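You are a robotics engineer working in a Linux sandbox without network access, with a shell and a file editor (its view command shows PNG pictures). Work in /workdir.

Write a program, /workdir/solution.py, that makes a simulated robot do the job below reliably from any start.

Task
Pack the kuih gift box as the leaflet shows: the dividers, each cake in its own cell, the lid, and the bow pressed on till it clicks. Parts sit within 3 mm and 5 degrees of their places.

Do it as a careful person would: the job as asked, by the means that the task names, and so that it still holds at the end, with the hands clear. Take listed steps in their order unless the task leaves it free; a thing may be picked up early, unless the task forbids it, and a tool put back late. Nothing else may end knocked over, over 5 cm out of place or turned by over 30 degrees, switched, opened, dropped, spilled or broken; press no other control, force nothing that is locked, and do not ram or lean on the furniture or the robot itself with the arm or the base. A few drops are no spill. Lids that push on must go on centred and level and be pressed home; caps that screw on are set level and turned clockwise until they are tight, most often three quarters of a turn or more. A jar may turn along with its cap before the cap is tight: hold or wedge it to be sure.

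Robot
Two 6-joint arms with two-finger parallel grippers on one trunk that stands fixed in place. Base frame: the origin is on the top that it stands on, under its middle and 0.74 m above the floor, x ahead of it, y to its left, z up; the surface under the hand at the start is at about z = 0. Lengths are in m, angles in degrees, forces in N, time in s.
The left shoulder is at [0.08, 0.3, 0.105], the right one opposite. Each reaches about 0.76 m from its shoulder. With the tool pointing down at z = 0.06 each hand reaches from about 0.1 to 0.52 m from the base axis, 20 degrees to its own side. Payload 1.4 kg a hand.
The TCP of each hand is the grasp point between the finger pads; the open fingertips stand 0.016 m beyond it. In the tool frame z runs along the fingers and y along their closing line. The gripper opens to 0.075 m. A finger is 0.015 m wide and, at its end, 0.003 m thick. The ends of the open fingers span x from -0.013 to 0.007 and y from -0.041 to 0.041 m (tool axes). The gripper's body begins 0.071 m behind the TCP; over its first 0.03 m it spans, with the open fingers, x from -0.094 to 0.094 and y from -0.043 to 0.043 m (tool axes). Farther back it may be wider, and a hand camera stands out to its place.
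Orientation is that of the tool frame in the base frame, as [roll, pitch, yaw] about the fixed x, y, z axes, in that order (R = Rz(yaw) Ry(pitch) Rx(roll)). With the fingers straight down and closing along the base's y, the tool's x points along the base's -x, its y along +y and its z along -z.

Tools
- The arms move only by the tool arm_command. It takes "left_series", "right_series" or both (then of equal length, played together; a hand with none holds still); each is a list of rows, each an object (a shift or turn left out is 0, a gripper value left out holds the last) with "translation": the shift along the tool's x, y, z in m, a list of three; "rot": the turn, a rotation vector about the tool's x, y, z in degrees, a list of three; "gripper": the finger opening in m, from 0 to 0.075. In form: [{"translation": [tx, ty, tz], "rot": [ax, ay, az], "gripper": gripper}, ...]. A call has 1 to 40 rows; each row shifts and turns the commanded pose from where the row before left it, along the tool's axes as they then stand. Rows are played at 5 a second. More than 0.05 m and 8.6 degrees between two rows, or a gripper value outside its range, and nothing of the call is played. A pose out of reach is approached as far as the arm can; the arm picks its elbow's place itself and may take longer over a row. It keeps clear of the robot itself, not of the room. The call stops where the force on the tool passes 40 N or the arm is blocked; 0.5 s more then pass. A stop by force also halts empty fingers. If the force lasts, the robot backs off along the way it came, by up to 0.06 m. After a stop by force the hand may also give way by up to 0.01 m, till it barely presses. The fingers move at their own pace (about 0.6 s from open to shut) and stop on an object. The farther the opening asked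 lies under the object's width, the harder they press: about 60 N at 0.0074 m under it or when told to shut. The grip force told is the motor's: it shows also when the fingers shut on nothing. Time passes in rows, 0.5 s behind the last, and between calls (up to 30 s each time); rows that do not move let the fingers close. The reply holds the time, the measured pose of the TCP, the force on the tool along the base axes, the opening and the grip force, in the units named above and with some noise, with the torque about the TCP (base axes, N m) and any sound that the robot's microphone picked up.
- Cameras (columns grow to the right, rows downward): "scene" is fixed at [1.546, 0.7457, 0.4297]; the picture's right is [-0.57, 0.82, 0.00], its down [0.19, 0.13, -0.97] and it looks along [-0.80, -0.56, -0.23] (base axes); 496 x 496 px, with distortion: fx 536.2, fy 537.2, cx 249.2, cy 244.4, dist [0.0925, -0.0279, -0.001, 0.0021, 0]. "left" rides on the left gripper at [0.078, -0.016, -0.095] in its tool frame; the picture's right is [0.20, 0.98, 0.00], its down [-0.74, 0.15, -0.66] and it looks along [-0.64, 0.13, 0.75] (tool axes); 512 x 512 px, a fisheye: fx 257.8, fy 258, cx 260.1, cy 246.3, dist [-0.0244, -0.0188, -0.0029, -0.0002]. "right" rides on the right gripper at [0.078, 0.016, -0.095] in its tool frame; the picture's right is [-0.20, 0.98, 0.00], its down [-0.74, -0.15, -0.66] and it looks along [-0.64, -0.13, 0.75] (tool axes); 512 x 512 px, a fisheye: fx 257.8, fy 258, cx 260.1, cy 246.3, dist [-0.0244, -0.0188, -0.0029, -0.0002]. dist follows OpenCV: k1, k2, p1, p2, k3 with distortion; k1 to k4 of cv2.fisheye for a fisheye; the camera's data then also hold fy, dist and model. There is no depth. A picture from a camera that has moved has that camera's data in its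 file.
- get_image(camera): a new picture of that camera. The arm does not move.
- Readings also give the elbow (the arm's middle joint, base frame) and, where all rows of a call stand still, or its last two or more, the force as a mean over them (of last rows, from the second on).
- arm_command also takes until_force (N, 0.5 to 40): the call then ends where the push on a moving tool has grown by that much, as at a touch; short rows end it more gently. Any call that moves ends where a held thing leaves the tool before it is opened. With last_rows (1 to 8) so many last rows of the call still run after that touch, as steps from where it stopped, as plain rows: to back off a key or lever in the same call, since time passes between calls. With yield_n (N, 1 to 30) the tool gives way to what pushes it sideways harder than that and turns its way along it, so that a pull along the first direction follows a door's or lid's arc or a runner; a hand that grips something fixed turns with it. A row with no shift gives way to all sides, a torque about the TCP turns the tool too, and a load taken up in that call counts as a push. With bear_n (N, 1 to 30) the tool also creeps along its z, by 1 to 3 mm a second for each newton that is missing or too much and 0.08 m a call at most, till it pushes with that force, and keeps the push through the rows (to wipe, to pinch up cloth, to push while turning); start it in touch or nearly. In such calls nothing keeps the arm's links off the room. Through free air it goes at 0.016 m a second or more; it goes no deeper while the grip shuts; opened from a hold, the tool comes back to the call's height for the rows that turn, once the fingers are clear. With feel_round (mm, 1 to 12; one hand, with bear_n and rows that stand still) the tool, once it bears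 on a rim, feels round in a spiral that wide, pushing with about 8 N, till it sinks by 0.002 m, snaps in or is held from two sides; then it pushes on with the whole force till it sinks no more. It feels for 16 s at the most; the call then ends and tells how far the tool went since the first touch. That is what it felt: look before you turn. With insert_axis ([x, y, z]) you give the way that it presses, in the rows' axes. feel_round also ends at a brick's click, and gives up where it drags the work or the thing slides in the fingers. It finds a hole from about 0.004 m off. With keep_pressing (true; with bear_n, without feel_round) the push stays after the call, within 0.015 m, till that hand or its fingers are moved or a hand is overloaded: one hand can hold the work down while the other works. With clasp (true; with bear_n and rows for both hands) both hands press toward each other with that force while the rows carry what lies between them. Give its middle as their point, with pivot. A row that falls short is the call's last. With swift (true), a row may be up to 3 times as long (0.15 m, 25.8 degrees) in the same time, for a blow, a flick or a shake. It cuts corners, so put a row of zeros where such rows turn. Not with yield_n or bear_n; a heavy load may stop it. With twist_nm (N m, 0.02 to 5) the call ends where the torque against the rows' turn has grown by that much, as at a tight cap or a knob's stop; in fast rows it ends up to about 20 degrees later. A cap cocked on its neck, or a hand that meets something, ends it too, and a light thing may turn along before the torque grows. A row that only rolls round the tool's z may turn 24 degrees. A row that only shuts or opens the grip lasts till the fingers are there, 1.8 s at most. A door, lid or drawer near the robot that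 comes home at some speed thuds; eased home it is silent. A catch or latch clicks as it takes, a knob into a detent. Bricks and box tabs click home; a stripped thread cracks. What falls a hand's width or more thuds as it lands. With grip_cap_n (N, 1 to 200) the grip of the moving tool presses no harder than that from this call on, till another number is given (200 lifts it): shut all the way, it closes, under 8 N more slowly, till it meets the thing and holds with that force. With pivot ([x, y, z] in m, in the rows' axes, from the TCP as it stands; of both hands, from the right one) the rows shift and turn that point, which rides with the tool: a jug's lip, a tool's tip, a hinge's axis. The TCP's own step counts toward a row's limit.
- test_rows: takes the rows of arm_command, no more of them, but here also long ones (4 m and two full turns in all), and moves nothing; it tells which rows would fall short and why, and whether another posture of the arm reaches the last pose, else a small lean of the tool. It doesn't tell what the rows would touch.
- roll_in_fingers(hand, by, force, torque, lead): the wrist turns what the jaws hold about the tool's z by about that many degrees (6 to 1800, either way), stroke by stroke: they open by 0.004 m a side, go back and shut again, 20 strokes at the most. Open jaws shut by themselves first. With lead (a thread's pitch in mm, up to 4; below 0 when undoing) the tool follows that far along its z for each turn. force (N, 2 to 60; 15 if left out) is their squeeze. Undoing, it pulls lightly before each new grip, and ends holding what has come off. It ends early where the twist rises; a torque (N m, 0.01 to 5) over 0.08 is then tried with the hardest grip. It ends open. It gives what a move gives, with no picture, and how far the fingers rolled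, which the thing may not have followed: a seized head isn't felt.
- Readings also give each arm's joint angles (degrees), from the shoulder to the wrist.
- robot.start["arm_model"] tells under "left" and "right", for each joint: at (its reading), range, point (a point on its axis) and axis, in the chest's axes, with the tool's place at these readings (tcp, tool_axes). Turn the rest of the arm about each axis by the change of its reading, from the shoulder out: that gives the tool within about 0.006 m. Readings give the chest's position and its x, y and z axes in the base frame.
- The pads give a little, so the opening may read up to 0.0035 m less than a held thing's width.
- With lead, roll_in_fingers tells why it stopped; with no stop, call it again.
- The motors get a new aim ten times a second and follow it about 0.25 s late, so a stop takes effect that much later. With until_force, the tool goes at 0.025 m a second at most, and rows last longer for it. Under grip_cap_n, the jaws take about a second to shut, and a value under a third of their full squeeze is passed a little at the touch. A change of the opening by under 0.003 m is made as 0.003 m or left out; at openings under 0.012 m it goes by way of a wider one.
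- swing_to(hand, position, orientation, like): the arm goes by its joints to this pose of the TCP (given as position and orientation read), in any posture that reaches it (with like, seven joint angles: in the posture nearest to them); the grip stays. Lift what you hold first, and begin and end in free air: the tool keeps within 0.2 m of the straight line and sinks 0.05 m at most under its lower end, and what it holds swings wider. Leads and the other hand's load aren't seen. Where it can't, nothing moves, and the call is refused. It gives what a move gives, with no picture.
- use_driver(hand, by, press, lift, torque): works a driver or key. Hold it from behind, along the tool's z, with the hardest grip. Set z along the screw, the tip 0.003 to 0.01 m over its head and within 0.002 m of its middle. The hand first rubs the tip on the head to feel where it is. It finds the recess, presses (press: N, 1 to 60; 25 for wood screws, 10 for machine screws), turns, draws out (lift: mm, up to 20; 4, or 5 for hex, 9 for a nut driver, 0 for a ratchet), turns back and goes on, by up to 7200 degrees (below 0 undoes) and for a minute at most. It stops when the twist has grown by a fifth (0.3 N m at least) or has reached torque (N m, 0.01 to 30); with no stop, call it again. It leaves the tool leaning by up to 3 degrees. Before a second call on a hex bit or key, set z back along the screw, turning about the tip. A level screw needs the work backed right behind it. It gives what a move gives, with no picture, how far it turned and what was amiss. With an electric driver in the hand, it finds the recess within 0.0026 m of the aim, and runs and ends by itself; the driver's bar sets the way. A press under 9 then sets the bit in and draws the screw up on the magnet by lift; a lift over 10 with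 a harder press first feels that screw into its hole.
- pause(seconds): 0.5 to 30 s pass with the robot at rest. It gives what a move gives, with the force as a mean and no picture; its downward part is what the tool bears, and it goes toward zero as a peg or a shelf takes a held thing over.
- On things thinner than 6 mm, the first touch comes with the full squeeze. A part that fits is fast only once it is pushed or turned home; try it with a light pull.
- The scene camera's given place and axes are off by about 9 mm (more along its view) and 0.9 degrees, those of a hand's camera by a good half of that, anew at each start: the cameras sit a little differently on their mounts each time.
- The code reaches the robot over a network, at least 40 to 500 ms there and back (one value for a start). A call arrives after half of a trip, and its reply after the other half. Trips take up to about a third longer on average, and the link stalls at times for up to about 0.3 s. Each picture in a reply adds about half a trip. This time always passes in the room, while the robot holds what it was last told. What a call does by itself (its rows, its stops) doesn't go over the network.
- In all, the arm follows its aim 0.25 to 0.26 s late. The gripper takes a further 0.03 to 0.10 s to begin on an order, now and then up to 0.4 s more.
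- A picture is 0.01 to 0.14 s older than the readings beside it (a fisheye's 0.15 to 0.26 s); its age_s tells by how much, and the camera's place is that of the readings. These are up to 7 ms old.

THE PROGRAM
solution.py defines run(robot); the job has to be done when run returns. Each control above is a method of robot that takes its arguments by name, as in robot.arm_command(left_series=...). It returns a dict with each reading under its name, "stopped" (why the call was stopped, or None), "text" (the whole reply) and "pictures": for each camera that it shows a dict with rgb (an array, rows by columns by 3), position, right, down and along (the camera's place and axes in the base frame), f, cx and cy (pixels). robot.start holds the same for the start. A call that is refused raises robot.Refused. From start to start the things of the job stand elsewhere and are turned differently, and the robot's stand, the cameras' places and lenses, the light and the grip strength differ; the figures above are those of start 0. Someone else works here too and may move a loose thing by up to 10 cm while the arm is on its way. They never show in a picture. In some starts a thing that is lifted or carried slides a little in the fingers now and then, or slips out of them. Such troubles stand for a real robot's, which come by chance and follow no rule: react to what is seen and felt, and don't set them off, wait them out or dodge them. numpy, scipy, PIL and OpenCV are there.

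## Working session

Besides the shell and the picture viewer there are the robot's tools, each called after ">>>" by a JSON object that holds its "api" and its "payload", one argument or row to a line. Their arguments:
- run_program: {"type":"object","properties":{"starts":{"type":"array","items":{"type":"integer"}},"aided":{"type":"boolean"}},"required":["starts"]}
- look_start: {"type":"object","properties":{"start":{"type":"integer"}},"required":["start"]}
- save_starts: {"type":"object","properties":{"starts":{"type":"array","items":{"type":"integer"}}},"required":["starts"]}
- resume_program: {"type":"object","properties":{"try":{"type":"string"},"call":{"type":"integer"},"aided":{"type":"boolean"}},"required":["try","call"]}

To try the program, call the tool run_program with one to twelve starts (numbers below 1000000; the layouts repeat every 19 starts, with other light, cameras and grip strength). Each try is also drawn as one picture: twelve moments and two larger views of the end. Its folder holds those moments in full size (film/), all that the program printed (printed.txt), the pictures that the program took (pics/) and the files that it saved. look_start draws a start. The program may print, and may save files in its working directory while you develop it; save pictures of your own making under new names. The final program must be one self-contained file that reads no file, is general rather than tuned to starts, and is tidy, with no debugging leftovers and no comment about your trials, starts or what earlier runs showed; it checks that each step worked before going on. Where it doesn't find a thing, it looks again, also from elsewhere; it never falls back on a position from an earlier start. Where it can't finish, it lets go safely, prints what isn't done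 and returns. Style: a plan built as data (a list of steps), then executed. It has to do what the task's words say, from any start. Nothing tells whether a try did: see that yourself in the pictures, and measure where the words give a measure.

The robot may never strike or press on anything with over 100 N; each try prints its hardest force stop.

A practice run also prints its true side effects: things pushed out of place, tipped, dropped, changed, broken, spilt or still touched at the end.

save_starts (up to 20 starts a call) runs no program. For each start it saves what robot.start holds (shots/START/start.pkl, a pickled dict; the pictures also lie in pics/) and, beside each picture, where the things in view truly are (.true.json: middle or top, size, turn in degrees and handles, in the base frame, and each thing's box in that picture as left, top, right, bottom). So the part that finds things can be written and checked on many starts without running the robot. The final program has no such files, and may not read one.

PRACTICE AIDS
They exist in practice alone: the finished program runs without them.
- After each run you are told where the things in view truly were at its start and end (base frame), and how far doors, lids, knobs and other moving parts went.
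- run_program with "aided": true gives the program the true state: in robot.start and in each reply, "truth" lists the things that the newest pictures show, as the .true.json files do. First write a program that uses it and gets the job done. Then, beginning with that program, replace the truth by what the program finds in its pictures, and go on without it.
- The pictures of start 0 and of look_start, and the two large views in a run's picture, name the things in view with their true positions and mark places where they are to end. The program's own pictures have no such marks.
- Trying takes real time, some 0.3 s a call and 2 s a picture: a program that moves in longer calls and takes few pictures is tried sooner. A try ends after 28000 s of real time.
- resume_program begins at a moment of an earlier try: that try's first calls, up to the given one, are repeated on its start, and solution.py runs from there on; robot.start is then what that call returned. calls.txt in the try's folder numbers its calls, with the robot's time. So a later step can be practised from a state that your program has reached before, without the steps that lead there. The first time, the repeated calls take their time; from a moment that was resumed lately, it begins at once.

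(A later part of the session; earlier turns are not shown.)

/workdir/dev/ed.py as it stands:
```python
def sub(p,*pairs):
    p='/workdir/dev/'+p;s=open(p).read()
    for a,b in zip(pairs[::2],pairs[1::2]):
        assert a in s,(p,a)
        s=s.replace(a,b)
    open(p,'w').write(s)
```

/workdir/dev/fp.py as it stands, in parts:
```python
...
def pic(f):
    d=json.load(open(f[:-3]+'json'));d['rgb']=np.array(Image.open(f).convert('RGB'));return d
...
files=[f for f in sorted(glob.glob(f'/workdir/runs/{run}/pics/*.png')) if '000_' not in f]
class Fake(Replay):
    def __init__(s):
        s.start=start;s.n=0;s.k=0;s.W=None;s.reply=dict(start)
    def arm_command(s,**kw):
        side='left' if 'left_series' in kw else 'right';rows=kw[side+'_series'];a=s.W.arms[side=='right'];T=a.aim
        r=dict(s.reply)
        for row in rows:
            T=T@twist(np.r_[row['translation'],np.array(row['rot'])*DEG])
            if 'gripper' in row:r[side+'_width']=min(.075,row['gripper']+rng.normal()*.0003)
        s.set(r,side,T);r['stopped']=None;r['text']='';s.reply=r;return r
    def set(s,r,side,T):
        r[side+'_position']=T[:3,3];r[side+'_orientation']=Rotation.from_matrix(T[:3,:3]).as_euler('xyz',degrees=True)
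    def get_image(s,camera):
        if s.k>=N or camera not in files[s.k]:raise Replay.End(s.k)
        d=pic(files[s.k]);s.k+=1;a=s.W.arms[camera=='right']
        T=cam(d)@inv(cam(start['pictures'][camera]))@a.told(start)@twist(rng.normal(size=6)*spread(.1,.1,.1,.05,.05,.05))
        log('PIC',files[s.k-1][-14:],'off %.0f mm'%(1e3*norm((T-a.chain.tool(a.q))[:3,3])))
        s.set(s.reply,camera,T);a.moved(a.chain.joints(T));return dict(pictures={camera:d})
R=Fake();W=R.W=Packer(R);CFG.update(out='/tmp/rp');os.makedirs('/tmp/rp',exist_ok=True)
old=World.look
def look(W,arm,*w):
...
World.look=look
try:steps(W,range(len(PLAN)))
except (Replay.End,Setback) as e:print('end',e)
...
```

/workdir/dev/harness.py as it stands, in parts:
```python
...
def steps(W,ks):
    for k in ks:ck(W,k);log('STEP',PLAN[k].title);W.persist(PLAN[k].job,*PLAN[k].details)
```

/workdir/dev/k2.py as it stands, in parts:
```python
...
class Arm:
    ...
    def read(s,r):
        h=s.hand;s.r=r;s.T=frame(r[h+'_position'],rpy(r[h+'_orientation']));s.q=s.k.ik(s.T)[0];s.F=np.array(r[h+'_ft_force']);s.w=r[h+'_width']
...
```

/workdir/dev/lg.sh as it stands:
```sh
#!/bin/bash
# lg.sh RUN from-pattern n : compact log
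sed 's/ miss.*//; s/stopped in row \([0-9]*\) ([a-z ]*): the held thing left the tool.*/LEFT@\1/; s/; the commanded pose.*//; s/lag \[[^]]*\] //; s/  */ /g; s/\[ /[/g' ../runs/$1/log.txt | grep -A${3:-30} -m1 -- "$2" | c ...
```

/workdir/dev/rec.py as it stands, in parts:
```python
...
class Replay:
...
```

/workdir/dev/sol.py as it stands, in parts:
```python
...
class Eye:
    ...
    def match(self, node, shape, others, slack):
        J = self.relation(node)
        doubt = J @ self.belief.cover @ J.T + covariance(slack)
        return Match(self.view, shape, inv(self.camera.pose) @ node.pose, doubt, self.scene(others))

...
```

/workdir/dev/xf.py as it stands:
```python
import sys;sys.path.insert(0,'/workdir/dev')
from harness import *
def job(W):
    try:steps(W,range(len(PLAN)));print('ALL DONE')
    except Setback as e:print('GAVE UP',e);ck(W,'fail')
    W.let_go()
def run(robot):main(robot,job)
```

>>> {"api": "run_program", "payload": {
  "starts": [48,56,106,107,108,109],
  "aided": true
}}

```text
start 48: the program ran to its end; ended at 11 s after 6 calls; force stops 0; side effects: none; picture: runs/075_start48/film.png
truly, at the start (base frame, m): gift box middle [0.492, 0.149, 0.019], turned -22.0 degrees; yellow divider middle [0.764, 0.138, 0.017], turned -175.0 degrees; yellow divider middle [0.767, 0.106, 0.017], turned -175.0 degrees; white divider middle [0.77, 0.075, 0.017], turned -175.0 degrees; white divider middle [0.772, 0.043, 0.017], turned -175.0 degrees; yellow tapioca cake middle [0.206, 0.092, 0.018], turned 180.0 degrees; pink layer cake middle [0.267, 0.163, 0.018], turned -173.0 degrees; blue rice cake middle [0.14, 0.087, 0.018], turned -177.0 degrees; green rice cake middle [0.272, 0.097, 0.018], turned -170.0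 degrees; red bean cake middle [0.135, 0.153, 0.017], turned -174.0 degrees; green rice cake middle [0.277, 0.032, 0.018], turned -178.0 degrees; blue rice cake middle [0.146, 0.021, 0.018], turned -171.0 degrees; pink layer cake middle [0.201, 0.158, 0.018], turned -175.0 degrees; yellow tapioca cake middle [0.212, 0.026, 0.018], turned -179.0 degrees; clear lid middle [0.747, -0.099, 0.016], turned 89.0 degrees; ribbon bow middle [0.224, -0.241, 0.018], turned -65.0 degrees
truly, at the end (base frame, m): gift box middle [0.492, 0.149, 0.019], turned -22.0 degrees; yellow divider middle [0.764, 0.138, 0.017], turned -175.0 degrees; yellow divider middle [0.767, 0.106, 0.017], turned -175.0 degrees; white divider middle [0.77, 0.075, 0.017], turned -175.0 degrees; white divider middle [0.772, 0.043, 0.017], turned -175.0 degrees; yellow tapioca cake middle [0.206, 0.092, 0.018], turned 180.0 degrees; pink layer cake middle [0.267, 0.163, 0.018], turned -173.0 degrees; blue rice cake middle [0.14, 0.087, 0.018], turned -177.0 degrees; green rice cake middle [0.272, 0.097, 0.018], turned -170.0 degrees; red bean cake middle [0.135, 0.153, 0.017], turned -174.0 degrees; green rice cake middle [0.277, 0.032, 0.018], turned -178.0 degrees; blue rice cake middle [0.146, 0.021, 0.018], turned -171.0 degrees; pink layer cake middle [0.201, 0.158, 0.018], turned -175.0 degrees; yellow tapioca cake middle [0.212, 0.026, 0.018], turned -179.0 degrees; clear lid middle [0.747, -0.099, 0.016], turned 89.0 degrees; ribbon bow middle [0.224, -0.241, 0.018], turned -65.0 degrees
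eturn f(old,s,*a,**k)
                             ~^^^^^^^^^^^^^^
  File "/workdir/dev/harness.py", line 21, in _
    r=f(W,arm,*wanted)
  File "/workdir/dev/sol.py", line 1169, in look
    self.track(arm, thing, thing in wanted)
    ~~~~~~~~~~^^^^^^^^^^^^^^^^^^^^^^^^^^^^^
  File "/workdir/dev/sol.py", line 1226, in track
    arm.merits += [match.merit] * (match.length > 90)
                  ~~~~~~~~~~~~~~^~~~~~~~~~~~~~~~~~~~~
TypeError: can't multiply sequence by non-int of type 'numpy.bool'

real 10s cpu 1s looks 2 calls 6

start 56: the program ran to its end; ended at 11 s after 6 calls; force stops 0; side effects: none; picture: runs/075_start56/film.png
truly, at the start (base frame, m): gift box middle [0.323, 0.225, 0.019], turned -36.0 degrees; yellow divider middle [0.49, 0.395, 0.017], turned -148.0 degrees; yellow divider middle [0.507, 0.367, 0.017], turned -148.0 degrees; white divider middle [0.524, 0.34, 0.017], turned -148.0 degrees; white divider middle [0.54, 0.313, 0.017], turned -148.0 degrees; yellow tapioca cake middle [0.247, -0.076, 0.018], turned -136.0 degrees; pink layer cake middle [0.241, 0.017, 0.018], turned -129.0 degrees; blue rice cake middle [0.204, -0.126, 0.018], turned -133.0 degrees; green rice cake middle [0.291, -0.026, 0.018], turned -126.0 degrees; red bean cake middle [0.154, -0.082, 0.017], turned -130.0 degrees; green rice cake middle [0.341, -0.07, 0.018], turned -134.0 degrees; blue rice cake middle [0.254, -0.169, 0.018], turned -127.0 degrees; pink layer cake middle [0.198, -0.033, 0.018], turned -131.0 degrees; yellow tapioca cake middle [0.297, -0.12, 0.018], turned -135.0 degrees; clear lid middle [0.745, 0.211, 0.016], turned 37.0 degrees; ribbon bow middle [0.447, 0.097, 0.018], turned -18.0 degrees
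truly, at the end (base frame, m): gift box middle [0.323, 0.225, 0.019], turned -36.0 degrees; yellow divider middle [0.49, 0.395, 0.017], turned -148.0 degrees; yellow divider middle [0.507, 0.367, 0.017], turned -148.0 degrees; white divider middle [0.524, 0.34, 0.017], turned -148.0 degrees; white divider middle [0.54, 0.313, 0.017], turned -148.0 degrees; yellow tapioca cake middle [0.247, -0.076, 0.018], turned -136.0 degrees; pink layer cake middle [0.241, 0.017, 0.018], turned -129.0 degrees; blue rice cake middle [0.204, -0.126, 0.018], turned -133.0 degrees; green rice cake middle [0.291, -0.026, 0.018], turned -126.0 degrees; red bean cake middle [0.154, -0.082, 0.017], turned -130.0 degrees; green rice cake middle [0.341, -0.07, 0.018], turned -134.0 degrees; blue rice cake middle [0.254, -0.169, 0.018], turned -127.0 degrees; pink layer cake middle [0.198, -0.033, 0.018], turned -131.0 degrees; yellow tapioca cake middle [0.297, -0.12, 0.018], turned -135.0 degrees; clear lid middle [0.745, 0.211, 0.016], turned 37.0 degrees; ribbon bow middle [0.447, 0.097, 0.018], turned -18.0 degrees
eturn f(old,s,*a,**k)
                             ~^^^^^^^^^^^^^^
  File "/workdir/dev/harness.py", line 21, in _
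    r=f(W,arm,*wanted)
  File "/workdir/dev/sol.py", line 1169, in look
    self.track(arm, thing, thing in wanted)
    ~~~~~~~~~~^^^^^^^^^^^^^^^^^^^^^^^^^^^^^
  File "/workdir/dev/sol.py", line 1226, in track
    arm.merits += [match.merit] * (match.length > 90)
                  ~~~~~~~~~~~~~~^~~~~~~~~~~~~~~~~~~~~
TypeError: can't multiply sequence by non-int of type 'numpy.bool'

real 9s cpu 2s looks 2 calls 6

start 106: the program ran to its end; ended at 11 s after 6 calls; force stops 0; side effects: none; picture: runs/075_start106/film.png
truly, at the start (base frame, m): gift box middle [0.541, -0.002, 0.019], turned -93.0 degrees; yellow divider middle [0.792, 0.099, 0.017], turned 170.0 degrees; yellow divider middle [0.787, 0.067, 0.017], turned 170.0 degrees; white divider middle [0.782, 0.036, 0.017], turned 170.0 degrees; white divider middle [0.776, 0.004, 0.017], turned 170.0 degrees; yellow tapioca cake middle [0.268, 0.056, 0.018], turned 158.0 degrees; pink layer cake middle [0.351, 0.1, 0.018], turned 165.0 degrees; blue rice cake middle [0.205, 0.075, 0.018], turned 161.0 degrees; green rice cake middle [0.331, 0.036, 0.018], turned 168.0 degrees; red bean cake middle [0.225, 0.138, 0.017], turned 164.0 degrees; green rice cake middle [0.312, -0.027, 0.018], turned 160.0 degrees; blue rice cake middle [0.186, 0.012, 0.018], turned 167.0 degrees; pink layer cake middle [0.288, 0.119, 0.018], turned 163.0 degrees; yellow tapioca cake middle [0.249, -0.007, 0.018], turned 159.0 degrees; clear lid middle [0.807, -0.17, 0.016], turned -173.0 degrees; ribbon bow middle [0.242, -0.157, 0.018], turned -56.0 degrees
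truly, at the end (base frame, m): gift box middle [0.541, -0.002, 0.019], turned -93.0 degrees; yellow divider middle [0.792, 0.099, 0.017], turned 170.0 degrees; yellow divider middle [0.787, 0.067, 0.017], turned 170.0 degrees; white divider middle [0.782, 0.036, 0.017], turned 170.0 degrees; white divider middle [0.776, 0.004, 0.017], turned 170.0 degrees; yellow tapioca cake middle [0.268, 0.056, 0.018], turned 158.0 degrees; pink layer cake middle [0.351, 0.1, 0.018], turned 165.0 degrees; blue rice cake middle [0.205, 0.075, 0.018], turned 161.0 degrees; green rice cake middle [0.331, 0.036, 0.018], turned 168.0 degrees; red bean cake middle [0.225, 0.138, 0.017], turned 164.0 degrees; green rice cake middle [0.312, -0.027, 0.018], turned 160.0 degrees; blue rice cake middle [0.186, 0.012, 0.018], turned 167.0 degrees; pink layer cake middle [0.288, 0.119, 0.018], turned 163.0 degrees; yellow tapioca cake middle [0.249, -0.007, 0.018], turned 159.0 degrees; clear lid middle [0.807, -0.17, 0.016], turned -173.0 degrees; ribbon bow middle [0.242, -0.157, 0.018], turned -56.0 degrees
eturn f(old,s,*a,**k)
                             ~^^^^^^^^^^^^^^
  File "/workdir/dev/harness.py", line 21, in _
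    r=f(W,arm,*wanted)
  File "/workdir/dev/sol.py", line 1169, in look
    self.track(arm, thing, thing in wanted)
    ~~~~~~~~~~^^^^^^^^^^^^^^^^^^^^^^^^^^^^^
  File "/workdir/dev/sol.py", line 1226, in track
    arm.merits += [match.merit] * (match.length > 90)
                  ~~~~~~~~~~~~~~^~~~~~~~~~~~~~~~~~~~~
TypeError: can't multiply sequence by non-int of type 'numpy.bool'

real 9s cpu 1s looks 2 calls 6

start 107: the program ran to its end; ended at 11 s after 6 calls; force stops 0; side effects: none; picture: runs/075_start107/film.png
truly, at the start (base frame, m): gift box middle [0.525, 0.142, 0.019], turned 0.0 degrees; yellow divider middle [0.753, 0.171, 0.017], turned 177.0 degrees; yellow divider middle [0.751, 0.139, 0.017], turned 177.0 degrees; white divider middle [0.75, 0.107, 0.017], turned 177.0 degrees; white divider middle [0.748, 0.075, 0.017], turned 177.0 degrees; yellow tapioca cake middle [0.271, 0.001, 0.018], turned 167.0 degrees; pink layer cake middle [0.346, 0.056, 0.018], turned 174.0 degrees; blue rice cake middle [0.206, 0.01, 0.018], turned 170.0 degrees; green rice cake middle [0.337, -0.009, 0.018], turned 177.0 degrees; red bean cake middle [0.216, 0.076, 0.017], turned 173.0 degrees; green rice cake middle [0.327, -0.074, 0.018], turned 169.0 degrees; blue rice cake middle [0.196, -0.055, 0.018], turned 176.0 degrees; pink layer cake middle [0.281, 0.066, 0.018], turned 172.0 degrees; yellow tapioca cake middle [0.262, -0.065, 0.018], turned 168.0 degrees; clear lid middle [0.715, -0.147, 0.016], turned -73.0 degrees; ribbon bow middle [0.375, -0.218, 0.018], turned -71.0 degrees
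truly, at the end (base frame, m): gift box middle [0.525, 0.142, 0.019], turned 0.0 degrees; yellow divider middle [0.753, 0.171, 0.017], turned 177.0 degrees; yellow divider middle [0.751, 0.139, 0.017], turned 177.0 degrees; white divider middle [0.75, 0.107, 0.017], turned 177.0 degrees; white divider middle [0.748, 0.075, 0.017], turned 177.0 degrees; yellow tapioca cake middle [0.271, 0.001, 0.018], turned 167.0 degrees; pink layer cake middle [0.346, 0.056, 0.018], turned 174.0 degrees; blue rice cake middle [0.206, 0.01, 0.018], turned 170.0 degrees; green rice cake middle [0.337, -0.009, 0.018], turned 177.0 degrees; red bean cake middle [0.216, 0.076, 0.017], turned 173.0 degrees; green rice cake middle [0.327, -0.074, 0.018], turned 169.0 degrees; blue rice cake middle [0.196, -0.055, 0.018], turned 176.0 degrees; pink layer cake middle [0.281, 0.066, 0.018], turned 172.0 degrees; yellow tapioca cake middle [0.262, -0.065, 0.018], turned 168.0 degrees; clear lid middle [0.715, -0.147, 0.016], turned -73.0 degrees; ribbon bow middle [0.375, -0.218, 0.018], turned -71.0 degrees
eturn f(old,s,*a,**k)
                             ~^^^^^^^^^^^^^^
  File "/workdir/dev/harness.py", line 21, in _
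    r=f(W,arm,*wanted)
  File "/workdir/dev/sol.py", line 1169, in look
    self.track(arm, thing, thing in wanted)
    ~~~~~~~~~~^^^^^^^^^^^^^^^^^^^^^^^^^^^^^
  File "/workdir/dev/sol.py", line 1226, in track
    arm.merits += [match.merit] * (match.length > 90)
                  ~~~~~~~~~~~~~~^~~~~~~~~~~~~~~~~~~~~
TypeError: can't multiply sequence by non-int of type 'numpy.bool'

real 10s cpu 2s looks 2 calls 6

start 108: the program ran to its end; ended at 10 s after 6 calls; force stops 0; side effects: none; picture: runs/075_start108/film.png
truly, at the start (base frame, m): gift box middle [0.491, 0.072, 0.019], turned -87.0 degrees; yellow divider middle [0.772, 0.148, 0.017], turned 158.0 degrees; yellow divider middle [0.76, 0.118, 0.017], turned 158.0 degrees; white divider middle [0.748, 0.088, 0.017], turned 158.0 degrees; white divider middle [0.736, 0.059, 0.017], turned 158.0 degrees; yellow tapioca cake middle [0.216, 0.031, 0.018], turned -175.0 degrees; pink layer cake middle [0.27, 0.108, 0.018], turned -168.0 degrees; blue rice cake middle [0.151, 0.02, 0.018], turned -172.0 degrees; green rice cake middle [0.281, 0.043, 0.018], turned -165.0 degrees; red bean cake middle [0.14, 0.085, 0.017], turned -169.0 degrees; green rice cake middle [0.292, -0.022, 0.018], turned -173.0 degrees; blue rice cake middle [0.162, -0.045, 0.018], turned -166.0 degrees; pink layer cake middle [0.205, 0.096, 0.018], turned -170.0 degrees; yellow tapioca cake middle [0.227, -0.034, 0.018], turned -174.0 degrees; clear lid middle [0.763, -0.252, 0.016], turned -174.0 degrees; ribbon bow middle [0.46, -0.148, 0.018], turned -77.0 degrees
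truly, at the end (base frame, m): gift box middle [0.491, 0.072, 0.019], turned -87.0 degrees; yellow divider middle [0.772, 0.148, 0.017], turned 158.0 degrees; yellow divider middle [0.76, 0.118, 0.017], turned 158.0 degrees; white divider middle [0.748, 0.088, 0.017], turned 158.0 degrees; white divider middle [0.736, 0.059, 0.017], turned 158.0 degrees; yellow tapioca cake middle [0.216, 0.031, 0.018], turned -175.0 degrees; pink layer cake middle [0.27, 0.108, 0.018], turned -168.0 degrees; blue rice cake middle [0.151, 0.02, 0.018], turned -172.0 degrees; green rice cake middle [0.281, 0.043, 0.018], turned -165.0 degrees; red bean cake middle [0.14, 0.085, 0.017], turned -169.0 degrees; green rice cake middle [0.292, -0.022, 0.018], turned -173.0 degrees; blue rice cake middle [0.162, -0.045, 0.018], turned -166.0 degrees; pink layer cake middle [0.205, 0.096, 0.018], turned -170.0 degrees; yellow tapioca cake middle [0.227, -0.034, 0.018], turned -174.0 degrees; clear lid middle [0.763, -0.252, 0.016], turned -174.0 degrees; ribbon bow middle [0.46, -0.148, 0.018], turned -77.0 degrees
eturn f(old,s,*a,**k)
                             ~^^^^^^^^^^^^^^
  File "/workdir/dev/harness.py", line 21, in _
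    r=f(W,arm,*wanted)
  File "/workdir/dev/sol.py", line 1169, in look
    self.track(arm, thing, thing in wanted)
    ~~~~~~~~~~^^^^^^^^^^^^^^^^^^^^^^^^^^^^^
  File "/workdir/dev/sol.py", line 1226, in track
    arm.merits += [match.merit] * (match.length > 90)
                  ~~~~~~~~~~~~~~^~~~~~~~~~~~~~~~~~~~~
TypeError: can't multiply sequence by non-int of type 'numpy.bool'

real 9s cpu 1s looks 2 calls 6

start 109: the program ran to its end; ended at 11 s after 6 calls; force stops 0; side effects: none; picture: runs/075_start109/film.png
truly, at the start (base frame, m): gift box middle [0.477, 0.005, 0.019], turned -86.0 degrees; yellow divider middle [0.68, 0.188, 0.017], turned -170.0 degrees; yellow divider middle [0.685, 0.156, 0.017], turned -170.0 degrees; white divider middle [0.691, 0.125, 0.017], turned -170.0 degrees; white divider middle [0.696, 0.093, 0.017], turned -170.0 degrees; yellow tapioca cake middle [0.227, -0.036, 0.018], turned 170.0 degrees; pink layer cake middle [0.298, 0.024, 0.018], turned 177.0 degrees; blue rice cake middle [0.161, -0.03, 0.018], turned 173.0 degrees; green rice cake middle [0.292, -0.042, 0.018], turned 180.0 degrees; green rice cake middle [0.287, -0.108, 0.018], turned 172.0 degrees; blue rice cake middle [0.155, -0.096, 0.018], turned 179.0 degrees; pink layer cake middle [0.233, 0.03, 0.018], turned 175.0 degrees; yellow tapioca cake middle [0.221, -0.102, 0.018], turned 171.0 degrees; clear lid middle [0.803, -0.099, 0.016], turned -169.0 degrees; ribbon bow middle [0.376, -0.211, 0.018], turned 115.0 degrees; gift box leaflet middle [0.415, -0.411, 0.133], turned -177.0 degrees
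truly, at the end (base frame, m): gift box middle [0.477, 0.005, 0.019], turned -86.0 degrees; yellow divider middle [0.68, 0.188, 0.017], turned -170.0 degrees; yellow divider middle [0.685, 0.156, 0.017], turned -170.0 degrees; white divider middle [0.691, 0.125, 0.017], turned -170.0 degrees; white divider middle [0.696, 0.093, 0.017], turned -170.0 degrees; yellow tapioca cake middle [0.227, -0.036, 0.018], turned 170.0 degrees; pink layer cake middle [0.298, 0.024, 0.018], turned 177.0 degrees; blue rice cake middle [0.161, -0.03, 0.018], turned 173.0 degrees; green rice cake middle [0.292, -0.042, 0.018], turned 180.0 degrees; red bean cake middle [0.167, 0.036, 0.017], turned 176.0 degrees; green rice cake middle [0.287, -0.108, 0.018], turned 172.0 degrees; blue rice cake middle [0.155, -0.096, 0.018], turned 179.0 degrees; pink layer cake middle [0.233, 0.03, 0.018], turned 175.0 degrees; yellow tapioca cake middle [0.221, -0.102, 0.018], turned 171.0 degrees; clear lid middle [0.803, -0.099, 0.016], turned -169.0 degrees; ribbon bow middle [0.376, -0.211, 0.018], turned 115.0 degrees
eturn f(old,s,*a,**k)
                             ~^^^^^^^^^^^^^^
  File "/workdir/dev/harness.py", line 21, in _
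    r=f(W,arm,*wanted)
  File "/workdir/dev/sol.py", line 1169, in look
    self.track(arm, thing, thing in wanted)
    ~~~~~~~~~~^^^^^^^^^^^^^^^^^^^^^^^^^^^^^
  File "/workdir/dev/sol.py", line 1226, in track
    arm.merits += [match.merit] * (match.length > 90)
                  ~~~~~~~~~~~~~~^~~~~~~~~~~~~~~~~~~~~
TypeError: can't multiply sequence by non-int of type 'numpy.bool'

real 10s cpu 1s looks 2 calls 6
```

```bash
cd /workdir/dev; python3 - <<'EOF'
from ed import sub
sub('src/g_world.py','''        arm.merits += [match.merit] * (match.length > 90)
''','''        if match.length > 90:
            arm.merits.append(match.merit)
''')
s=open('fp.py').read()
s=s.replace("if s.k>=N or camera not in files[s.k]:raise Replay.End(s.k)\n        d=pic(files[s.k])","if s.k>=N or camera not in files[s.k%M]:raise Replay.End(s.k)\n        d=pic(files[s.k%M])").replace("class Fake","M=int(os.environ.get('M',999))\nclass Fake").replace("files[s.k-1]","files[(s.k-1)%M]")
s=s.replace("steps(W,range(len(PLAN)))","steps(W,range(2 if M<999 else len(PLAN)))")
open('fp.py','w').write(s)
EOF
python3 build.py xf.py; for s in 4 6 8 9 10 11; do M=9 SEED=$s V=0 python3 fp.py 073_start105 ../runs/074_start105/rec.pkl 36 | cut -c1-150 & [ $((s%2)) = 0 ] && wait; done; wait
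```

```text
[ 0.3  0.  -0.1 -0.   1.4 -6.5] [ 0.3  0.1 -0.2  2.7  1.5 -1.6] AT box 492,151,158 tray 206,94,-175 rack 784,93,-175 leaflet 496,-246,94 lid 751,-96,1
[ 0.3  0.1 -0.1 -0.2  1.3 -6.4] [ 0.3  0.  -0.3  2.8  1.4 -1.7] AT box 491,151,158 tray 206,95,-175 rack 783,94,-175 leaflet 496,-246,94 lid 750,-96,1
[ 0.4  0.  -0.1 -0.   1.4 -6.4] [ 0.3  0.  -0.2  2.7  1.4 -1.7] AT box 492,151,158 tray 207,93,-175 rack 788,94,-175 leaflet 497,-247,94 lid 752,-96,1
[ 0.3  0.  -0.1 -0.1  1.4 -6.4] [ 0.3  0.  -0.3  2.7  1.4 -1.6] AT box 492,151,158 tray 206,95,-175 rack 782,94,-175 leaflet 496,-246,94 lid 750,-97,1
[ 0.3  0.1 -0.1 -0.1  1.3 -6.6] [ 0.2  0.  -0.2  2.7  1.4 -1.7] AT box 492,151,158 tray 206,94,-175 rack 783,94,-175 leaflet 497,-246,94 lid 751,-96,1
[ 0.3  0.  -0.1 -0.1  1.4 -6.4] [ 0.3  0.1 -0.2  2.6  1.5 -1.7] AT box 492,151,158 tray 206,94,-175 rack 782,93,-175 leaflet 496,-246,94 lid 750,-96,1
```

```bash
cd /workdir/dev; sed -i 's/^old=World.look/if os.environ.get("G"):W.arms[0].flange.errors=np.r_[0,.2,-.3,eval(os.environ["G"]),.05,.055,.3]*DEG\nold=World.look/' fp.py; for g in "[4,-3,2]" "[-6,-3,0]" "[5,5,-1]" "[-3,-4,-1]"; do G=$g M=9 SEED=3 V=0 python3 fp.py 073_start105 ../runs/074_start105/rec.pkl 36 | cut -c1-150;done
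```

```text
RESURVEY [np.float64(0.16), np.float64(0.58)] [ 4.5 -4.4  0. ] [ 2.3  1.7 -1.1]
RESURVEY [np.float64(0.15), np.float64(0.68)] [ 5.7 -7.9  0.6] [ 2.7  1.9 -1.2]
RESURVEY [np.float64(0.17), np.float64(0.67)] [ 4.9 -2.4 -1. ] [ 2.8  1.9 -1.3]
[ 0.1  0.1 -0.6  0.4  1.9 -5.9] [ 0.2  0.3 -0.6  2.6  1.3 -1.2] AT box 481,152,-113 tray 198,99,-176 rack 746,87,-176 leaflet 478,-238,92 lid 727,-98,
[ 0.4  0.   0.1 -0.1  1.3 -6.2] [ 0.1 -0.1 -0.1  2.7  1.5 -1.8] AT box 500,149,158 tray 212,92,-175 rack 790,91,-175 leaflet 502,-248,94 lid 757,-99,1
RESURVEY [np.float64(0.78), np.float64(0.66)] [ 0.7  2.2 -5.6] [ 3.2  1.2 -1.2]
[ 0.4  0.1 -0.1  0.2  1.5 -6.3] [ 0.2  0.1 -0.2  2.7  1.7 -1.5] AT box 496,152,158 tray 209,96,-176 rack 779,92,-175 leaflet 498,-246,94 lid 754,-96,1
RESURVEY [np.float64(0.82), np.float64(0.69)] [-0.1  1.  -6.5] [ 2.5  1.6 -1.9]
[ 0.6  0.1 -0.1  0.2  1.5 -6.2] [ 0.3 -0.  -0.2  2.8  1.8 -1.4] AT box 497,149,158 tray 209,92,-175 rack 779,89,-175 leaflet 498,-249,94 lid 755,-102,
```

>>> {"api": "run_program", "payload": {
  "starts": [48,56,106,107,108,109],
  "aided": true
}}

```text
start 48: the program ran to its end; ended at 899 s after 494 calls; force stops 0; side effects: none; picture: runs/076_start48/film.png
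truly, at the start (base frame, m): gift box middle [0.492, 0.149, 0.019], turned -22.0 degrees; yellow divider middle [0.764, 0.138, 0.017], turned -175.0 degrees; yellow divider middle [0.767, 0.106, 0.017], turned -175.0 degrees; white divider middle [0.77, 0.075, 0.017], turned -175.0 degrees; white divider middle [0.772, 0.043, 0.017], turned -175.0 degrees; yellow tapioca cake middle [0.206, 0.092, 0.018], turned 180.0 degrees; pink layer cake middle [0.267, 0.163, 0.018], turned -173.0 degrees; blue rice cake middle [0.14, 0.087, 0.018], turned -177.0 degrees; green rice cake middle [0.272, 0.097, 0.018], turned -170.0 degrees; red bean cake middle [0.135, 0.153, 0.017], turned -174.0 degrees; green rice cake middle [0.277, 0.032, 0.018], turned -178.0 degrees; blue rice cake middle [0.146, 0.021, 0.018], turned -171.0 degrees; pink layer cake middle [0.201, 0.158, 0.018], turned -175.0 degrees; yellow tapioca cake middle [0.212, 0.026, 0.018], turned -179.0 degrees; clear lid middle [0.747, -0.099, 0.016], turned 89.0 degrees; ribbon bow middle [0.224, -0.241, 0.018], turned -65.0 degrees
truly, at the end (base frame, m): gift box middle [0.441, 0.093, 0.019], turned -80.0 degrees; yellow divider middle [0.411, 0.088, 0.017], turned 100.0 degrees; yellow divider middle [0.471, 0.098, 0.017], turned 100.0 degrees; white divider middle [0.436, 0.123, 0.017], turned -170.0 degrees; white divider middle [0.446, 0.063, 0.017], turned -170.0 degrees; yellow tapioca cake middle [0.371, 0.142, 0.02], turned -80.0 degrees; pink layer cake middle [0.38, 0.083, 0.02], turned -171.0 degrees; blue rice cake middle [0.391, 0.023, 0.02], turned -170.0 degrees; green rice cake middle [0.43, 0.153, 0.02], turned -170.0 degrees; red bean cake middle [0.441, 0.093, 0.019], turned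 -177.0 degrees; green rice cake middle [0.452, 0.034, 0.02], turned -170.0 degrees; blue rice cake middle [0.491, 0.162, 0.02], turned 10.0 degrees; pink layer cake middle [0.501, 0.103, 0.02], turned -80.0 degrees; yellow tapioca cake middle [0.511, 0.043, 0.02], turned -80.0 degrees; clear lid middle [0.442, 0.093, 0.042], turned 100.0 degrees; ribbon bow middle [0.442, 0.093, 0.061], turned -11.0 degrees
ALL DONE
SCORE 15 parts, worst bc 1.7 mm, pc 1 deg | 0.3 0.3 0.3 0.3 0.8 0.8 1.1 0.6 0.8 1.7 0.4 1.1 0.0 1.0 1.0
real 891s cpu 104s looks 135 calls 493

start 56: the program ran to its end; ended at 673 s after 410 calls; force stops 0; side effects: none; picture: runs/076_start56/film.png
truly, at the start (base frame, m): gift box middle [0.323, 0.225, 0.019], turned -36.0 degrees; yellow divider middle [0.49, 0.395, 0.017], turned -148.0 degrees; yellow divider middle [0.507, 0.367, 0.017], turned -148.0 degrees; white divider middle [0.524, 0.34, 0.017], turned -148.0 degrees; white divider middle [0.54, 0.313, 0.017], turned -148.0 degrees; yellow tapioca cake middle [0.247, -0.076, 0.018], turned -136.0 degrees; pink layer cake middle [0.241, 0.017, 0.018], turned -129.0 degrees; blue rice cake middle [0.204, -0.126, 0.018], turned -133.0 degrees; green rice cake middle [0.291, -0.026, 0.018], turned -126.0 degrees; red bean cake middle [0.154, -0.082, 0.017], turned -130.0 degrees; green rice cake middle [0.341, -0.07, 0.018], turned -134.0 degrees; blue rice cake middle [0.254, -0.169, 0.018], turned -127.0 degrees; pink layer cake middle [0.198, -0.033, 0.018], turned -131.0 degrees; yellow tapioca cake middle [0.297, -0.12, 0.018], turned -135.0 degrees; clear lid middle [0.745, 0.211, 0.016], turned 37.0 degrees; ribbon bow middle [0.447, 0.097, 0.018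], turned -18.0 degrees
truly, at the end (base frame, m): gift box middle [0.324, 0.226, 0.019], turned -36.0 degrees; yellow divider middle [0.306, 0.201, 0.017], turned 144.0 degrees; yellow divider middle [0.342, 0.25, 0.017], turned 144.0 degrees; white divider middle [0.3, 0.244, 0.017], turned -126.0 degrees; white divider middle [0.349, 0.208, 0.017], turned -126.0 degrees; yellow tapioca cake middle [0.238, 0.212, 0.02], turned -37.0 degrees; pink layer cake middle [0.287, 0.176, 0.02], turned -36.0 degrees; blue rice cake middle [0.337, 0.14, 0.02], turned -126.0 degrees; green rice cake middle [0.274, 0.262, 0.02], turned -126.0 degrees; red bean cake middle [0.323, 0.225, 0.019], turned -51.0 degrees; green rice cake middle [0.372, 0.191, 0.02], turned -127.0 degrees; blue rice cake middle [0.31, 0.31, 0.02], turned -126.0 degrees; pink layer cake middle [0.359, 0.275, 0.02], turned 54.0 degrees; yellow tapioca cake middle [0.409, 0.238, 0.02], turned -126.0 degrees; clear lid middle [0.326, 0.226, 0.042], turned 54.0 degrees; ribbon bow middle [0.326, 0.226, 0.061], turned -4.0 degrees
Setback: the hand was stopped
ALL DONE
SCORE 15 parts, worst cl 2.0 mm, yc 1 deg | 0.3 0.7 0.7 0.3 0.9 1.5 1.3 0.9 0.9 1.3 0.7 1.6 1.4 2.0 2.0
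real 669s cpu 63s looks 121 calls 409

start 106: the program ran to its end; ended at 873 s after 499 calls; force stops 0; side effects: none; picture: runs/076_start106/film.png
truly, at the start (base frame, m): gift box middle [0.541, -0.002, 0.019], turned -93.0 degrees; yellow divider middle [0.792, 0.099, 0.017], turned 170.0 degrees; yellow divider middle [0.787, 0.067, 0.017], turned 170.0 degrees; white divider middle [0.782, 0.036, 0.017], turned 170.0 degrees; white divider middle [0.776, 0.004, 0.017], turned 170.0 degrees; yellow tapioca cake middle [0.268, 0.056, 0.018], turned 158.0 degrees; pink layer cake middle [0.351, 0.1, 0.018], turned 165.0 degrees; blue rice cake middle [0.205, 0.075, 0.018], turned 161.0 degrees; green rice cake middle [0.331, 0.036, 0.018], turned 168.0 degrees; red bean cake middle [0.225, 0.138, 0.017], turned 164.0 degrees; green rice cake middle [0.312, -0.027, 0.018], turned 160.0 degrees; blue rice cake middle [0.186, 0.012, 0.018], turned 167.0 degrees; pink layer cake middle [0.288, 0.119, 0.018], turned 163.0 degrees; yellow tapioca cake middle [0.249, -0.007, 0.018], turned 159.0 degrees; clear lid middle [0.807, -0.17, 0.016], turned -173.0 degrees; ribbon bow middle [0.242, -0.157, 0.018], turned -56.0 degrees
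truly, at the end (base frame, m): gift box middle [0.509, 0.061, 0.019], turned -104.0 degrees; yellow divider middle [0.517, 0.09, 0.017], turned 166.0 degrees; yellow divider middle [0.502, 0.031, 0.017], turned 166.0 degrees; white divider middle [0.48, 0.068, 0.017], turned 76.0 degrees; white divider middle [0.539, 0.053, 0.017], turned 76.0 degrees; yellow tapioca cake middle [0.436, 0.017, 0.02], turned 166.0 degrees; pink layer cake middle [0.525, 0.12, 0.02], turned 166.0 degrees; blue rice cake middle [0.465, 0.135, 0.02], turned 166.0 degrees; green rice cake middle [0.45, 0.077, 0.02], turned 165.0 degrees; red bean cake middle [0.51, 0.061, 0.019], turned -167.0 degrees; green rice cake middle [0.568, 0.047, 0.02], turned 166.0 degrees; blue rice cake middle [0.553, -0.012, 0.02], turned -104.0 degrees; pink layer cake middle [0.495, 0.002, 0.02], turned 166.0 degrees; yellow tapioca cake middle [0.584, 0.106, 0.02], turned 166.0 degrees; clear lid middle [0.511, 0.062, 0.042], turned 166.0 degrees; ribbon bow middle [0.511, 0.062, 0.061], turned -15.0 degrees
ALL DONE
SCORE 15 parts, worst cl 2.2 mm, gc 1 deg | 0.9 0.6 0.7 0.7 1.0 1.2 1.3 0.8 0.4 1.0 1.3 0.8 1.0 2.2 2.2
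real 852s cpu 94s looks 135 calls 498

start 107: the program ran to its end; ended at 941 s after 531 calls; force stops 0; side effects: none; picture: runs/076_start107/film.png
truly, at the start (base frame, m): gift box middle [0.525, 0.142, 0.019], turned 0.0 degrees; yellow divider middle [0.753, 0.171, 0.017], turned 177.0 degrees; yellow divider middle [0.751, 0.139, 0.017], turned 177.0 degrees; white divider middle [0.75, 0.107, 0.017], turned 177.0 degrees; white divider middle [0.748, 0.075, 0.017], turned 177.0 degrees; yellow tapioca cake middle [0.271, 0.001, 0.018], turned 167.0 degrees; pink layer cake middle [0.346, 0.056, 0.018], turned 174.0 degrees; blue rice cake middle [0.206, 0.01, 0.018], turned 170.0 degrees; green rice cake middle [0.337, -0.009, 0.018], turned 177.0 degrees; red bean cake middle [0.216, 0.076, 0.017], turned 173.0 degrees; green rice cake middle [0.327, -0.074, 0.018], turned 169.0 degrees; blue rice cake middle [0.196, -0.055, 0.018], turned 176.0 degrees; pink layer cake middle [0.281, 0.066, 0.018], turned 172.0 degrees; yellow tapioca cake middle [0.262, -0.065, 0.018], turned 168.0 degrees; clear lid middle [0.715, -0.147, 0.016], turned -73.0 degrees; ribbon bow middle [0.375, -0.218, 0.018], turned -71.0 degrees
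truly, at the end (base frame, m): gift box middle [0.359, 0.259, 0.019], turned 17.0 degrees; yellow divider middle [0.368, 0.23, 0.017], turned -163.0 degrees; yellow divider middle [0.35, 0.288, 0.017], turned -163.0 degrees; white divider middle [0.388, 0.268, 0.017], turned 107.0 degrees; white divider middle [0.33, 0.249, 0.017], turned 107.0 degrees; yellow tapioca cake middle [0.317, 0.182, 0.02], turned -163.0 degrees; pink layer cake middle [0.34, 0.317, 0.02], turned 107.0 degrees; blue rice cake middle [0.435, 0.218, 0.02], turned -73.0 degrees; green rice cake middle [0.299, 0.24, 0.02], turned -163.0 degrees; red bean cake middle [0.358, 0.259, 0.019], turned -154.0 degrees; green rice cake middle [0.416, 0.277, 0.02], turned -163.0 degrees; blue rice cake middle [0.283, 0.299, 0.02], turned -73.0 degrees; pink layer cake middle [0.377, 0.201, 0.02], turned 107.0 degrees; yellow tapioca cake middle [0.398, 0.336, 0.02], turned -73.0 degrees; clear lid middle [0.254, 0.237, 0.045], turned 31.0 degrees; ribbon bow middle [0.375, -0.218, 0.018], turned -71.0 degrees
Setback: the lid does not sit right
Setback: the box is not seen
Setback: the box is not seen
Setback: the lid is not seen
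Setback: the hand met something
Setback: the lid is not seen
Setback: the lid is not where it was
GAVE UP too many setbacks
SCORE 15 parts, worst rb 479.2 mm, cl 14 deg | 0.2 0.2 0.2 1.1 1.7 1.7 1.2 0.4 0.5 0.5 2.0 1.3 1.0 107.3 479.2
real 900s cpu 93s looks 161 calls 530

start 108: the program ran to its end; ended at 378 s after 246 calls; force stops 0; side effects: none; picture: runs/076_start108/film.png
truly, at the start (base frame, m): gift box middle [0.491, 0.072, 0.019], turned -87.0 degrees; yellow divider middle [0.772, 0.148, 0.017], turned 158.0 degrees; yellow divider middle [0.76, 0.118, 0.017], turned 158.0 degrees; white divider middle [0.748, 0.088, 0.017], turned 158.0 degrees; white divider middle [0.736, 0.059, 0.017], turned 158.0 degrees; yellow tapioca cake middle [0.216, 0.031, 0.018], turned -175.0 degrees; pink layer cake middle [0.27, 0.108, 0.018], turned -168.0 degrees; blue rice cake middle [0.151, 0.02, 0.018], turned -172.0 degrees; green rice cake middle [0.281, 0.043, 0.018], turned -165.0 degrees; red bean cake middle [0.14, 0.085, 0.017], turned -169.0 degrees; green rice cake middle [0.292, -0.022, 0.018], turned -173.0 degrees; blue rice cake middle [0.162, -0.045, 0.018], turned -166.0 degrees; pink layer cake middle [0.205, 0.096, 0.018], turned -170.0 degrees; yellow tapioca cake middle [0.227, -0.034, 0.018], turned -174.0 degrees; clear lid middle [0.763, -0.252, 0.016], turned -174.0 degrees; ribbon bow middle [0.46, -0.148, 0.018], turned -77.0 degrees
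truly, at the end (base frame, m): gift box middle [0.466, -0.005, 0.019], turned -81.0 degrees; yellow divider middle [0.461, 0.025, 0.017], turned -171.0 degrees; yellow divider middle [0.47, -0.035, 0.017], turned -171.0 degrees; white divider middle [0.704, 0.099, 0.017], turned 160.0 degrees; white divider middle [0.676, 0.052, 0.005], turned 147.0 degrees; yellow tapioca cake middle [0.216, 0.031, 0.018], turned -175.0 degrees; pink layer cake middle [0.27, 0.108, 0.018], turned -168.0 degrees; blue rice cake middle [0.151, 0.02, 0.018], turned -172.0 degrees; green rice cake middle [0.281, 0.043, 0.018], turned -165.0 degrees; red bean cake middle [0.14, 0.085, 0.017], turned -169.0 degrees; green rice cake middle [0.292, -0.022, 0.018], turned -173.0 degrees; blue rice cake middle [0.162, -0.045, 0.018], turned -166.0 degrees; pink layer cake middle [0.205, 0.096, 0.018], turned -170.0 degrees; yellow tapioca cake middle [0.227, -0.034, 0.018], turned -174.0 degrees; clear lid middle [0.763, -0.252, 0.016], turned -174.0 degrees; ribbon bow middle [0.46, -0.148, 0.018], turned -77.0 degrees
Setback: the white divider is caught on its way down
Setback: the white divider is caught on its way down
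Setback: the white divider is caught on its way down
Setback: the white divider is caught on its way down
Setback: the white divider is caught on its way down
Setback: the white divider is caught on its way down
Setback: the white divider is caught on its way down
GAVE UP too many setbacks
real 427s cpu 36s looks 64 calls 246

start 109: the program ran to its end; ended at 951 s after 499 calls; force stops 0; side effects: none; picture: runs/076_start109/film.png
truly, at the start (base frame, m): gift box middle [0.477, 0.005, 0.019], turned -86.0 degrees; yellow divider middle [0.68, 0.188, 0.017], turned -170.0 degrees; yellow divider middle [0.685, 0.156, 0.017], turned -170.0 degrees; white divider middle [0.691, 0.125, 0.017], turned -170.0 degrees; white divider middle [0.696, 0.093, 0.017], turned -170.0 degrees; yellow tapioca cake middle [0.227, -0.036, 0.018], turned 170.0 degrees; pink layer cake middle [0.298, 0.024, 0.018], turned 177.0 degrees; blue rice cake middle [0.161, -0.03, 0.018], turned 173.0 degrees; green rice cake middle [0.292, -0.042, 0.018], turned 180.0 degrees; green rice cake middle [0.287, -0.108, 0.018], turned 172.0 degrees; blue rice cake middle [0.155, -0.096, 0.018], turned 179.0 degrees; pink layer cake middle [0.233, 0.03, 0.018], turned 175.0 degrees; yellow tapioca cake middle [0.221, -0.102, 0.018], turned 171.0 degrees; clear lid middle [0.803, -0.099, 0.016], turned -169.0 degrees; ribbon bow middle [0.376, -0.211, 0.018], turned 115.0 degrees; gift box leaflet middle [0.415, -0.411, 0.133], turned -177.0 degrees
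truly, at the end (base frame, m): gift box middle [0.423, 0.182, 0.019], turned -71.0 degrees; yellow divider middle [0.452, 0.191, 0.017], turned 109.0 degrees; yellow divider middle [0.395, 0.172, 0.017], turned 109.0 degrees; white divider middle [0.414, 0.21, 0.017], turned -161.0 degrees; white divider middle [0.434, 0.153, 0.017], turned -162.0 degrees; yellow tapioca cake middle [0.5, 0.144, 0.02], turned -72.0 degrees; pink layer cake middle [0.48, 0.2, 0.02], turned -71.0 degrees; blue rice cake middle [0.461, 0.259, 0.02], turned -71.0 degrees; green rice cake middle [0.442, 0.125, 0.02], turned -162.0 degrees; red bean cake middle [0.423, 0.182, 0.019], turned -137.0 degrees; green rice cake middle [0.403, 0.24, 0.02], turned -162.0 degrees; blue rice cake middle [0.385, 0.104, 0.02], turned -161.0 degrees; pink layer cake middle [0.365, 0.163, 0.02], turned -71.0 degrees; yellow tapioca cake middle [0.345, 0.219, 0.02], turned -71.0 degrees; clear lid middle [0.424, 0.183, 0.042], turned -161.0 degrees; ribbon bow middle [0.424, 0.183, 0.061], turned 169.0 degrees
RESURVEY [np.float64(0.88), np.float64(0.74)] [ 2.6 -1.2  1.9] [ 3.9  0.2 -0.6]
RESURVEY [np.float64(0.9), np.float64(0.75)] [ 2.8 -1.1  2.2] [ 4.  -0.1 -0.9]
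Setback: the green cake is not where it was
ALL DONE
SCORE 15 parts, worst pc 2.0 mm, wd 1 deg | 0.9 0.8 1.3 1.1 0.6 0.9 2.0 0.9 0.6 0.5 1.1 0.4 0.0 1.4 1.4
real 893s cpu 94s looks 149 calls 498
```

```bash
cd /workdir/dev; W=175 ./lg.sh 076_start107 "STEP press the lid" 75
```

```text
STEP press the lid on
WAY lid right 2.3 tilt 44 at [4.9 -2.8 36.4]
WAY lid right 2.3 tilt 44 at [4.9 -2.8 36.4]
 410 t720 l 20 p [207.3 426.4 319. ] F [1.2 -1.1 -1.5] w40.3 g0.0 
 411 t724 r 12 p [421.9 -254.8 254.5] F [-1.1 -1.2 -0.3] w38.0 g0.1 
 412 t727 r 12 p [624.7 -153.3 85. ] F [-4.1 -1.3 -0.4] w38.0 g0.0 
look 124 right lid:84,92/1686/4275/132 
 414 t730 r 6 p [641. -155.9 50.7] F [-11.5 -3.5 -1.9] w38.0 g0.1 
look 125 right lid:81,97/1835/7611/121 
 416 t732 r 4 p [643.5 -155.8 37.7] F [0.7 0.6 1.6] w38.0 g0.0 
 417 t733 r 3 p [644.7 -157.4 34.2] F [0.5 0.6 0.1] w38.0 g0.1 
 418 t735 r 3 p [643.8 -157.8 34.1] F [2.5 1.4 -0.8] w38.0 g0.0 
 419 t736 r 3 p [643.7 -156.9 35.9] F [-3.2 -1.3 -1.2] w38.0 g0.0 
 420 t738 r 2 p [643.9 -156.2 36.1] F [2. 0.7 0.1] w14.8 g52.8 
 421 t740 r 7 p [640.3 -156.3 79.4] F [-2.8 -0.7 -1.3] w14.8 g53.2 
look 126 right lid:69,89/1680/9826/95 inhand [21. 0.1 30.5 152.3 -40.2 -61.4]
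 423 t746 r 25 p [351.7 237.7 104.2] F [-2.8 -4.7 -2.6] w14.8 g52.9 
look 127 right lid:62,97/1700/9544/86 box:53,71/930/9222/72 inhand [21.3 0. 30.4 152. -40.2 -61.9]
 425 t749 r 5 p [350.4 240.5 78.9] F [2. 4.1 0.6] w14.8 g52.9 
look 128 right lid:60,97/1700/9625/81 box:16,54/790/8097/52 inhand [21.4 0. 30.4 151.8 -40.2 -62.1]
 427 t752 r 3 p [350.3 240.3 76. ] F [4.9 8.9 0.8] w14.8 g53.4 
 428 t753 r 3 p [350.6 240.3 77.6] F [-1.1 -1.2 -1.9] w14.8 g53.1 
 429 t755 r 3 p [351.3 242. 81.5] F [2.9 4.8 -0.2] w14.8 g52.7 
 430 t756 r 3 p [351. 241.7 81.4] F [0.5 0.7 -1.7] w14.8 g52.9 
 431 t757 r 3 p [351.1 241.2 80.8] F [3. 4.5 0. ] w14.8 g53.4 
look 129 right lid:62,97/1700/9547/80 box:30,61/735/11110/57 inhand [21.5 -0. 30.4 151.7 -40.3 -62.3]
 433 t760 r 3 p [350.7 241.5 81.5] F [-1.2 -2.1 -1.4] w14.8 g53.3 
 434 t761 r 3 p [351.3 240.8 81.8] F [1.6 3.2 -0.4] w14.8 g53.1 
 435 t763 r 3 p [351.5 241.1 79.9] F [4.8 7.4 0.7] w14.8 g53.1 
 436 t764 r 3 p [350.9 241.8 81.5] F [-2.4 -4.1 -2.6] w14.8 g53.3 
 437 t766 r 7 p [350.6 241.2 66.6] F [1.6 2.9 -1. ] w14.8 g53.4 
 438 t768 r 3 p [351.2 242.7 62. ] F [2.4 3.5 1.3] w14.8 g53.1 
 439 t769 r 3 p [351.7 243.7 61.5] F [3.7 6.1 3.5] w14.8 g53.0 
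 440 t770 r 3 p [351.8 243.4 60.3] F [2. 2.5 4. ] w14.8 g53.2 
 441 t772 r 3 p [351.9 243.6 60.5] F [1. 0.3 7.6] w14.8 g53.3 
 442 t773 r 3 p [351.7 243.8 59.9] F [0.1 -0.8 7.8] w14.8 g52.8 
 443 t774 r 3 p [351.6 243.9 59.4] F [-0.6 -1.4 9.6] w14.8 g52.6 
 444 t776 r 3 p [351.4 244.2 58.7] F [-0.2 -3.2 13.6] w14.8 g53.4 
 445 t777 r 3 p [350.7 244.5 58.4] F [-1.7 -5. 13.2] w14.8 g53.1 
 446 t779 r 3 p [350.3 244.9 58.2] F [-2.7 -6.8 13.8] w14.8 g53.1 
 447 t780 r 3 p [354. 252.5 57.4] F [-4. -8.5 11.6] w14.8 g52.7 
 448 t781 r 3 p [354. 252.7 57. ] F [-2.7 -6.9 15. ] w14.8 g52.8 
 449 t783 r 4 p [354.4 252.4 60.3] F [-1.3 -0.9 -1.2] w14.8 g52.6 
 450 t784 r 2 p [355.4 253.6 61.5] F [0.7 0.7 0.1] w27.8 g0.1 
 451 t787 r 8 p [358.1 255.8 114.7] F [-1.2 -3.1 -0.8] w27.8 g0.0 
look 130 right lid:63,87/1555/3549/129 
 453 t790 r 8 p [330.9 200.7 138. ] F [3. 5. 1.3] w27.8 g0.1 
look 131 right lid:77,90/1380/3627/129 
SITS lid False [-7.1 -8.7 -0.6] 0.4 2.2
SETBACK the lid does not sit right
 455 t792 r 4 p [321.8 183.4 123.4] F [0.9 3. 0.3] w27.8 g0.2 
look 132 right lid:54,85/1304/2955/113 
SITS lid False [-7.3 -8.4 -0.4] 0.2 2.2
WAY lid left 0.4 tilt 18 at [-1.9 -3.3 37. ]
 457 t798 r 25 p [206.2 -432.7 316. ] F [1.6 1. -0.2] w27.8 g0.1 
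 458 t802 l 13 p [346.6 261.9 117.2] F [-1.4 0.4 0.2] w37.4 g0.0 
look 133 left lid:70,96/1621/4264/142 
 460 t805 l 7 p [353.2 259.5 78.1] F [0.2 0.6 1.5] w37.4 g0.0 
look 134 left lid:73,96/1705/4831/132 
 462 t807 l 4 p [353.9 259.6 62.9] F [0.4 0.3 1.9] w37.4 g0.1 
 463 t808 l 3 p [353.9 259.5 62.9] F [0. 1. 0.7] w37.4 g0.1 
 464 t810 l 3 p [353.4 258.6 61.9] F [0.9 0.1 1.1] w37.4 g0.0 
 465 t811 l 2 p [354.1 258. 62.1] F [0.1 0.8 1. ] w15.1 g53.3 
 466 t814 l 8 p [350.4 257.9 108.7] F [0. 0.3 -4. ] w15.1 g53.3 
look 135 left lid:79,92/1650/6281/128 inhand [8.1 -0.1 36.4 82.3 -141.7 -13.2]
 468 t816 l 3 p [347.8 247.8 112.5] F [3.3 -0.3 -0.6] w15.1 g52.9 
look 136 left lid:80,86/1640/6354/129 box:70,81/715/8230/55 MISSED box inhand [8.1 -0.2 36.5 82.4 -141.7 -13.2]
SETBACK the box is not seen
 470 t819 l 4 p [347.7 247.8 112.4] F [1.4 -0.1 -0.5] w15.1 g53.2 
 471 t822 l 11 p [367.3 274.2 98.7] F [-3.1 -0.6 -2. ] w15.1 g53.0 
look 137 left box:67,82/1095/10604/66 inhand [8.1 -0.1 36.2 82.3 -141.7 -13.1]
WAY lid left 0.4 tilt 18 at [-1.8 -3. 37. ]
 473 t829 l 23 p [241.5 227.1 153.6] F [2.9 -0.3 0.6] w15.1 g53.0 
 474 t831 l 4 p [243.1 221.8 113.9] F [2.8 0.4 0.6] w15.1 g53.1 
look 138 left lid:95,96/1330/5042/128 box:31,45/790/8429/23 MISSED box inhand [8.8 -1.2 35.2 81.1 -141.2 -16.2]
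SETBACK the box is not seen
```

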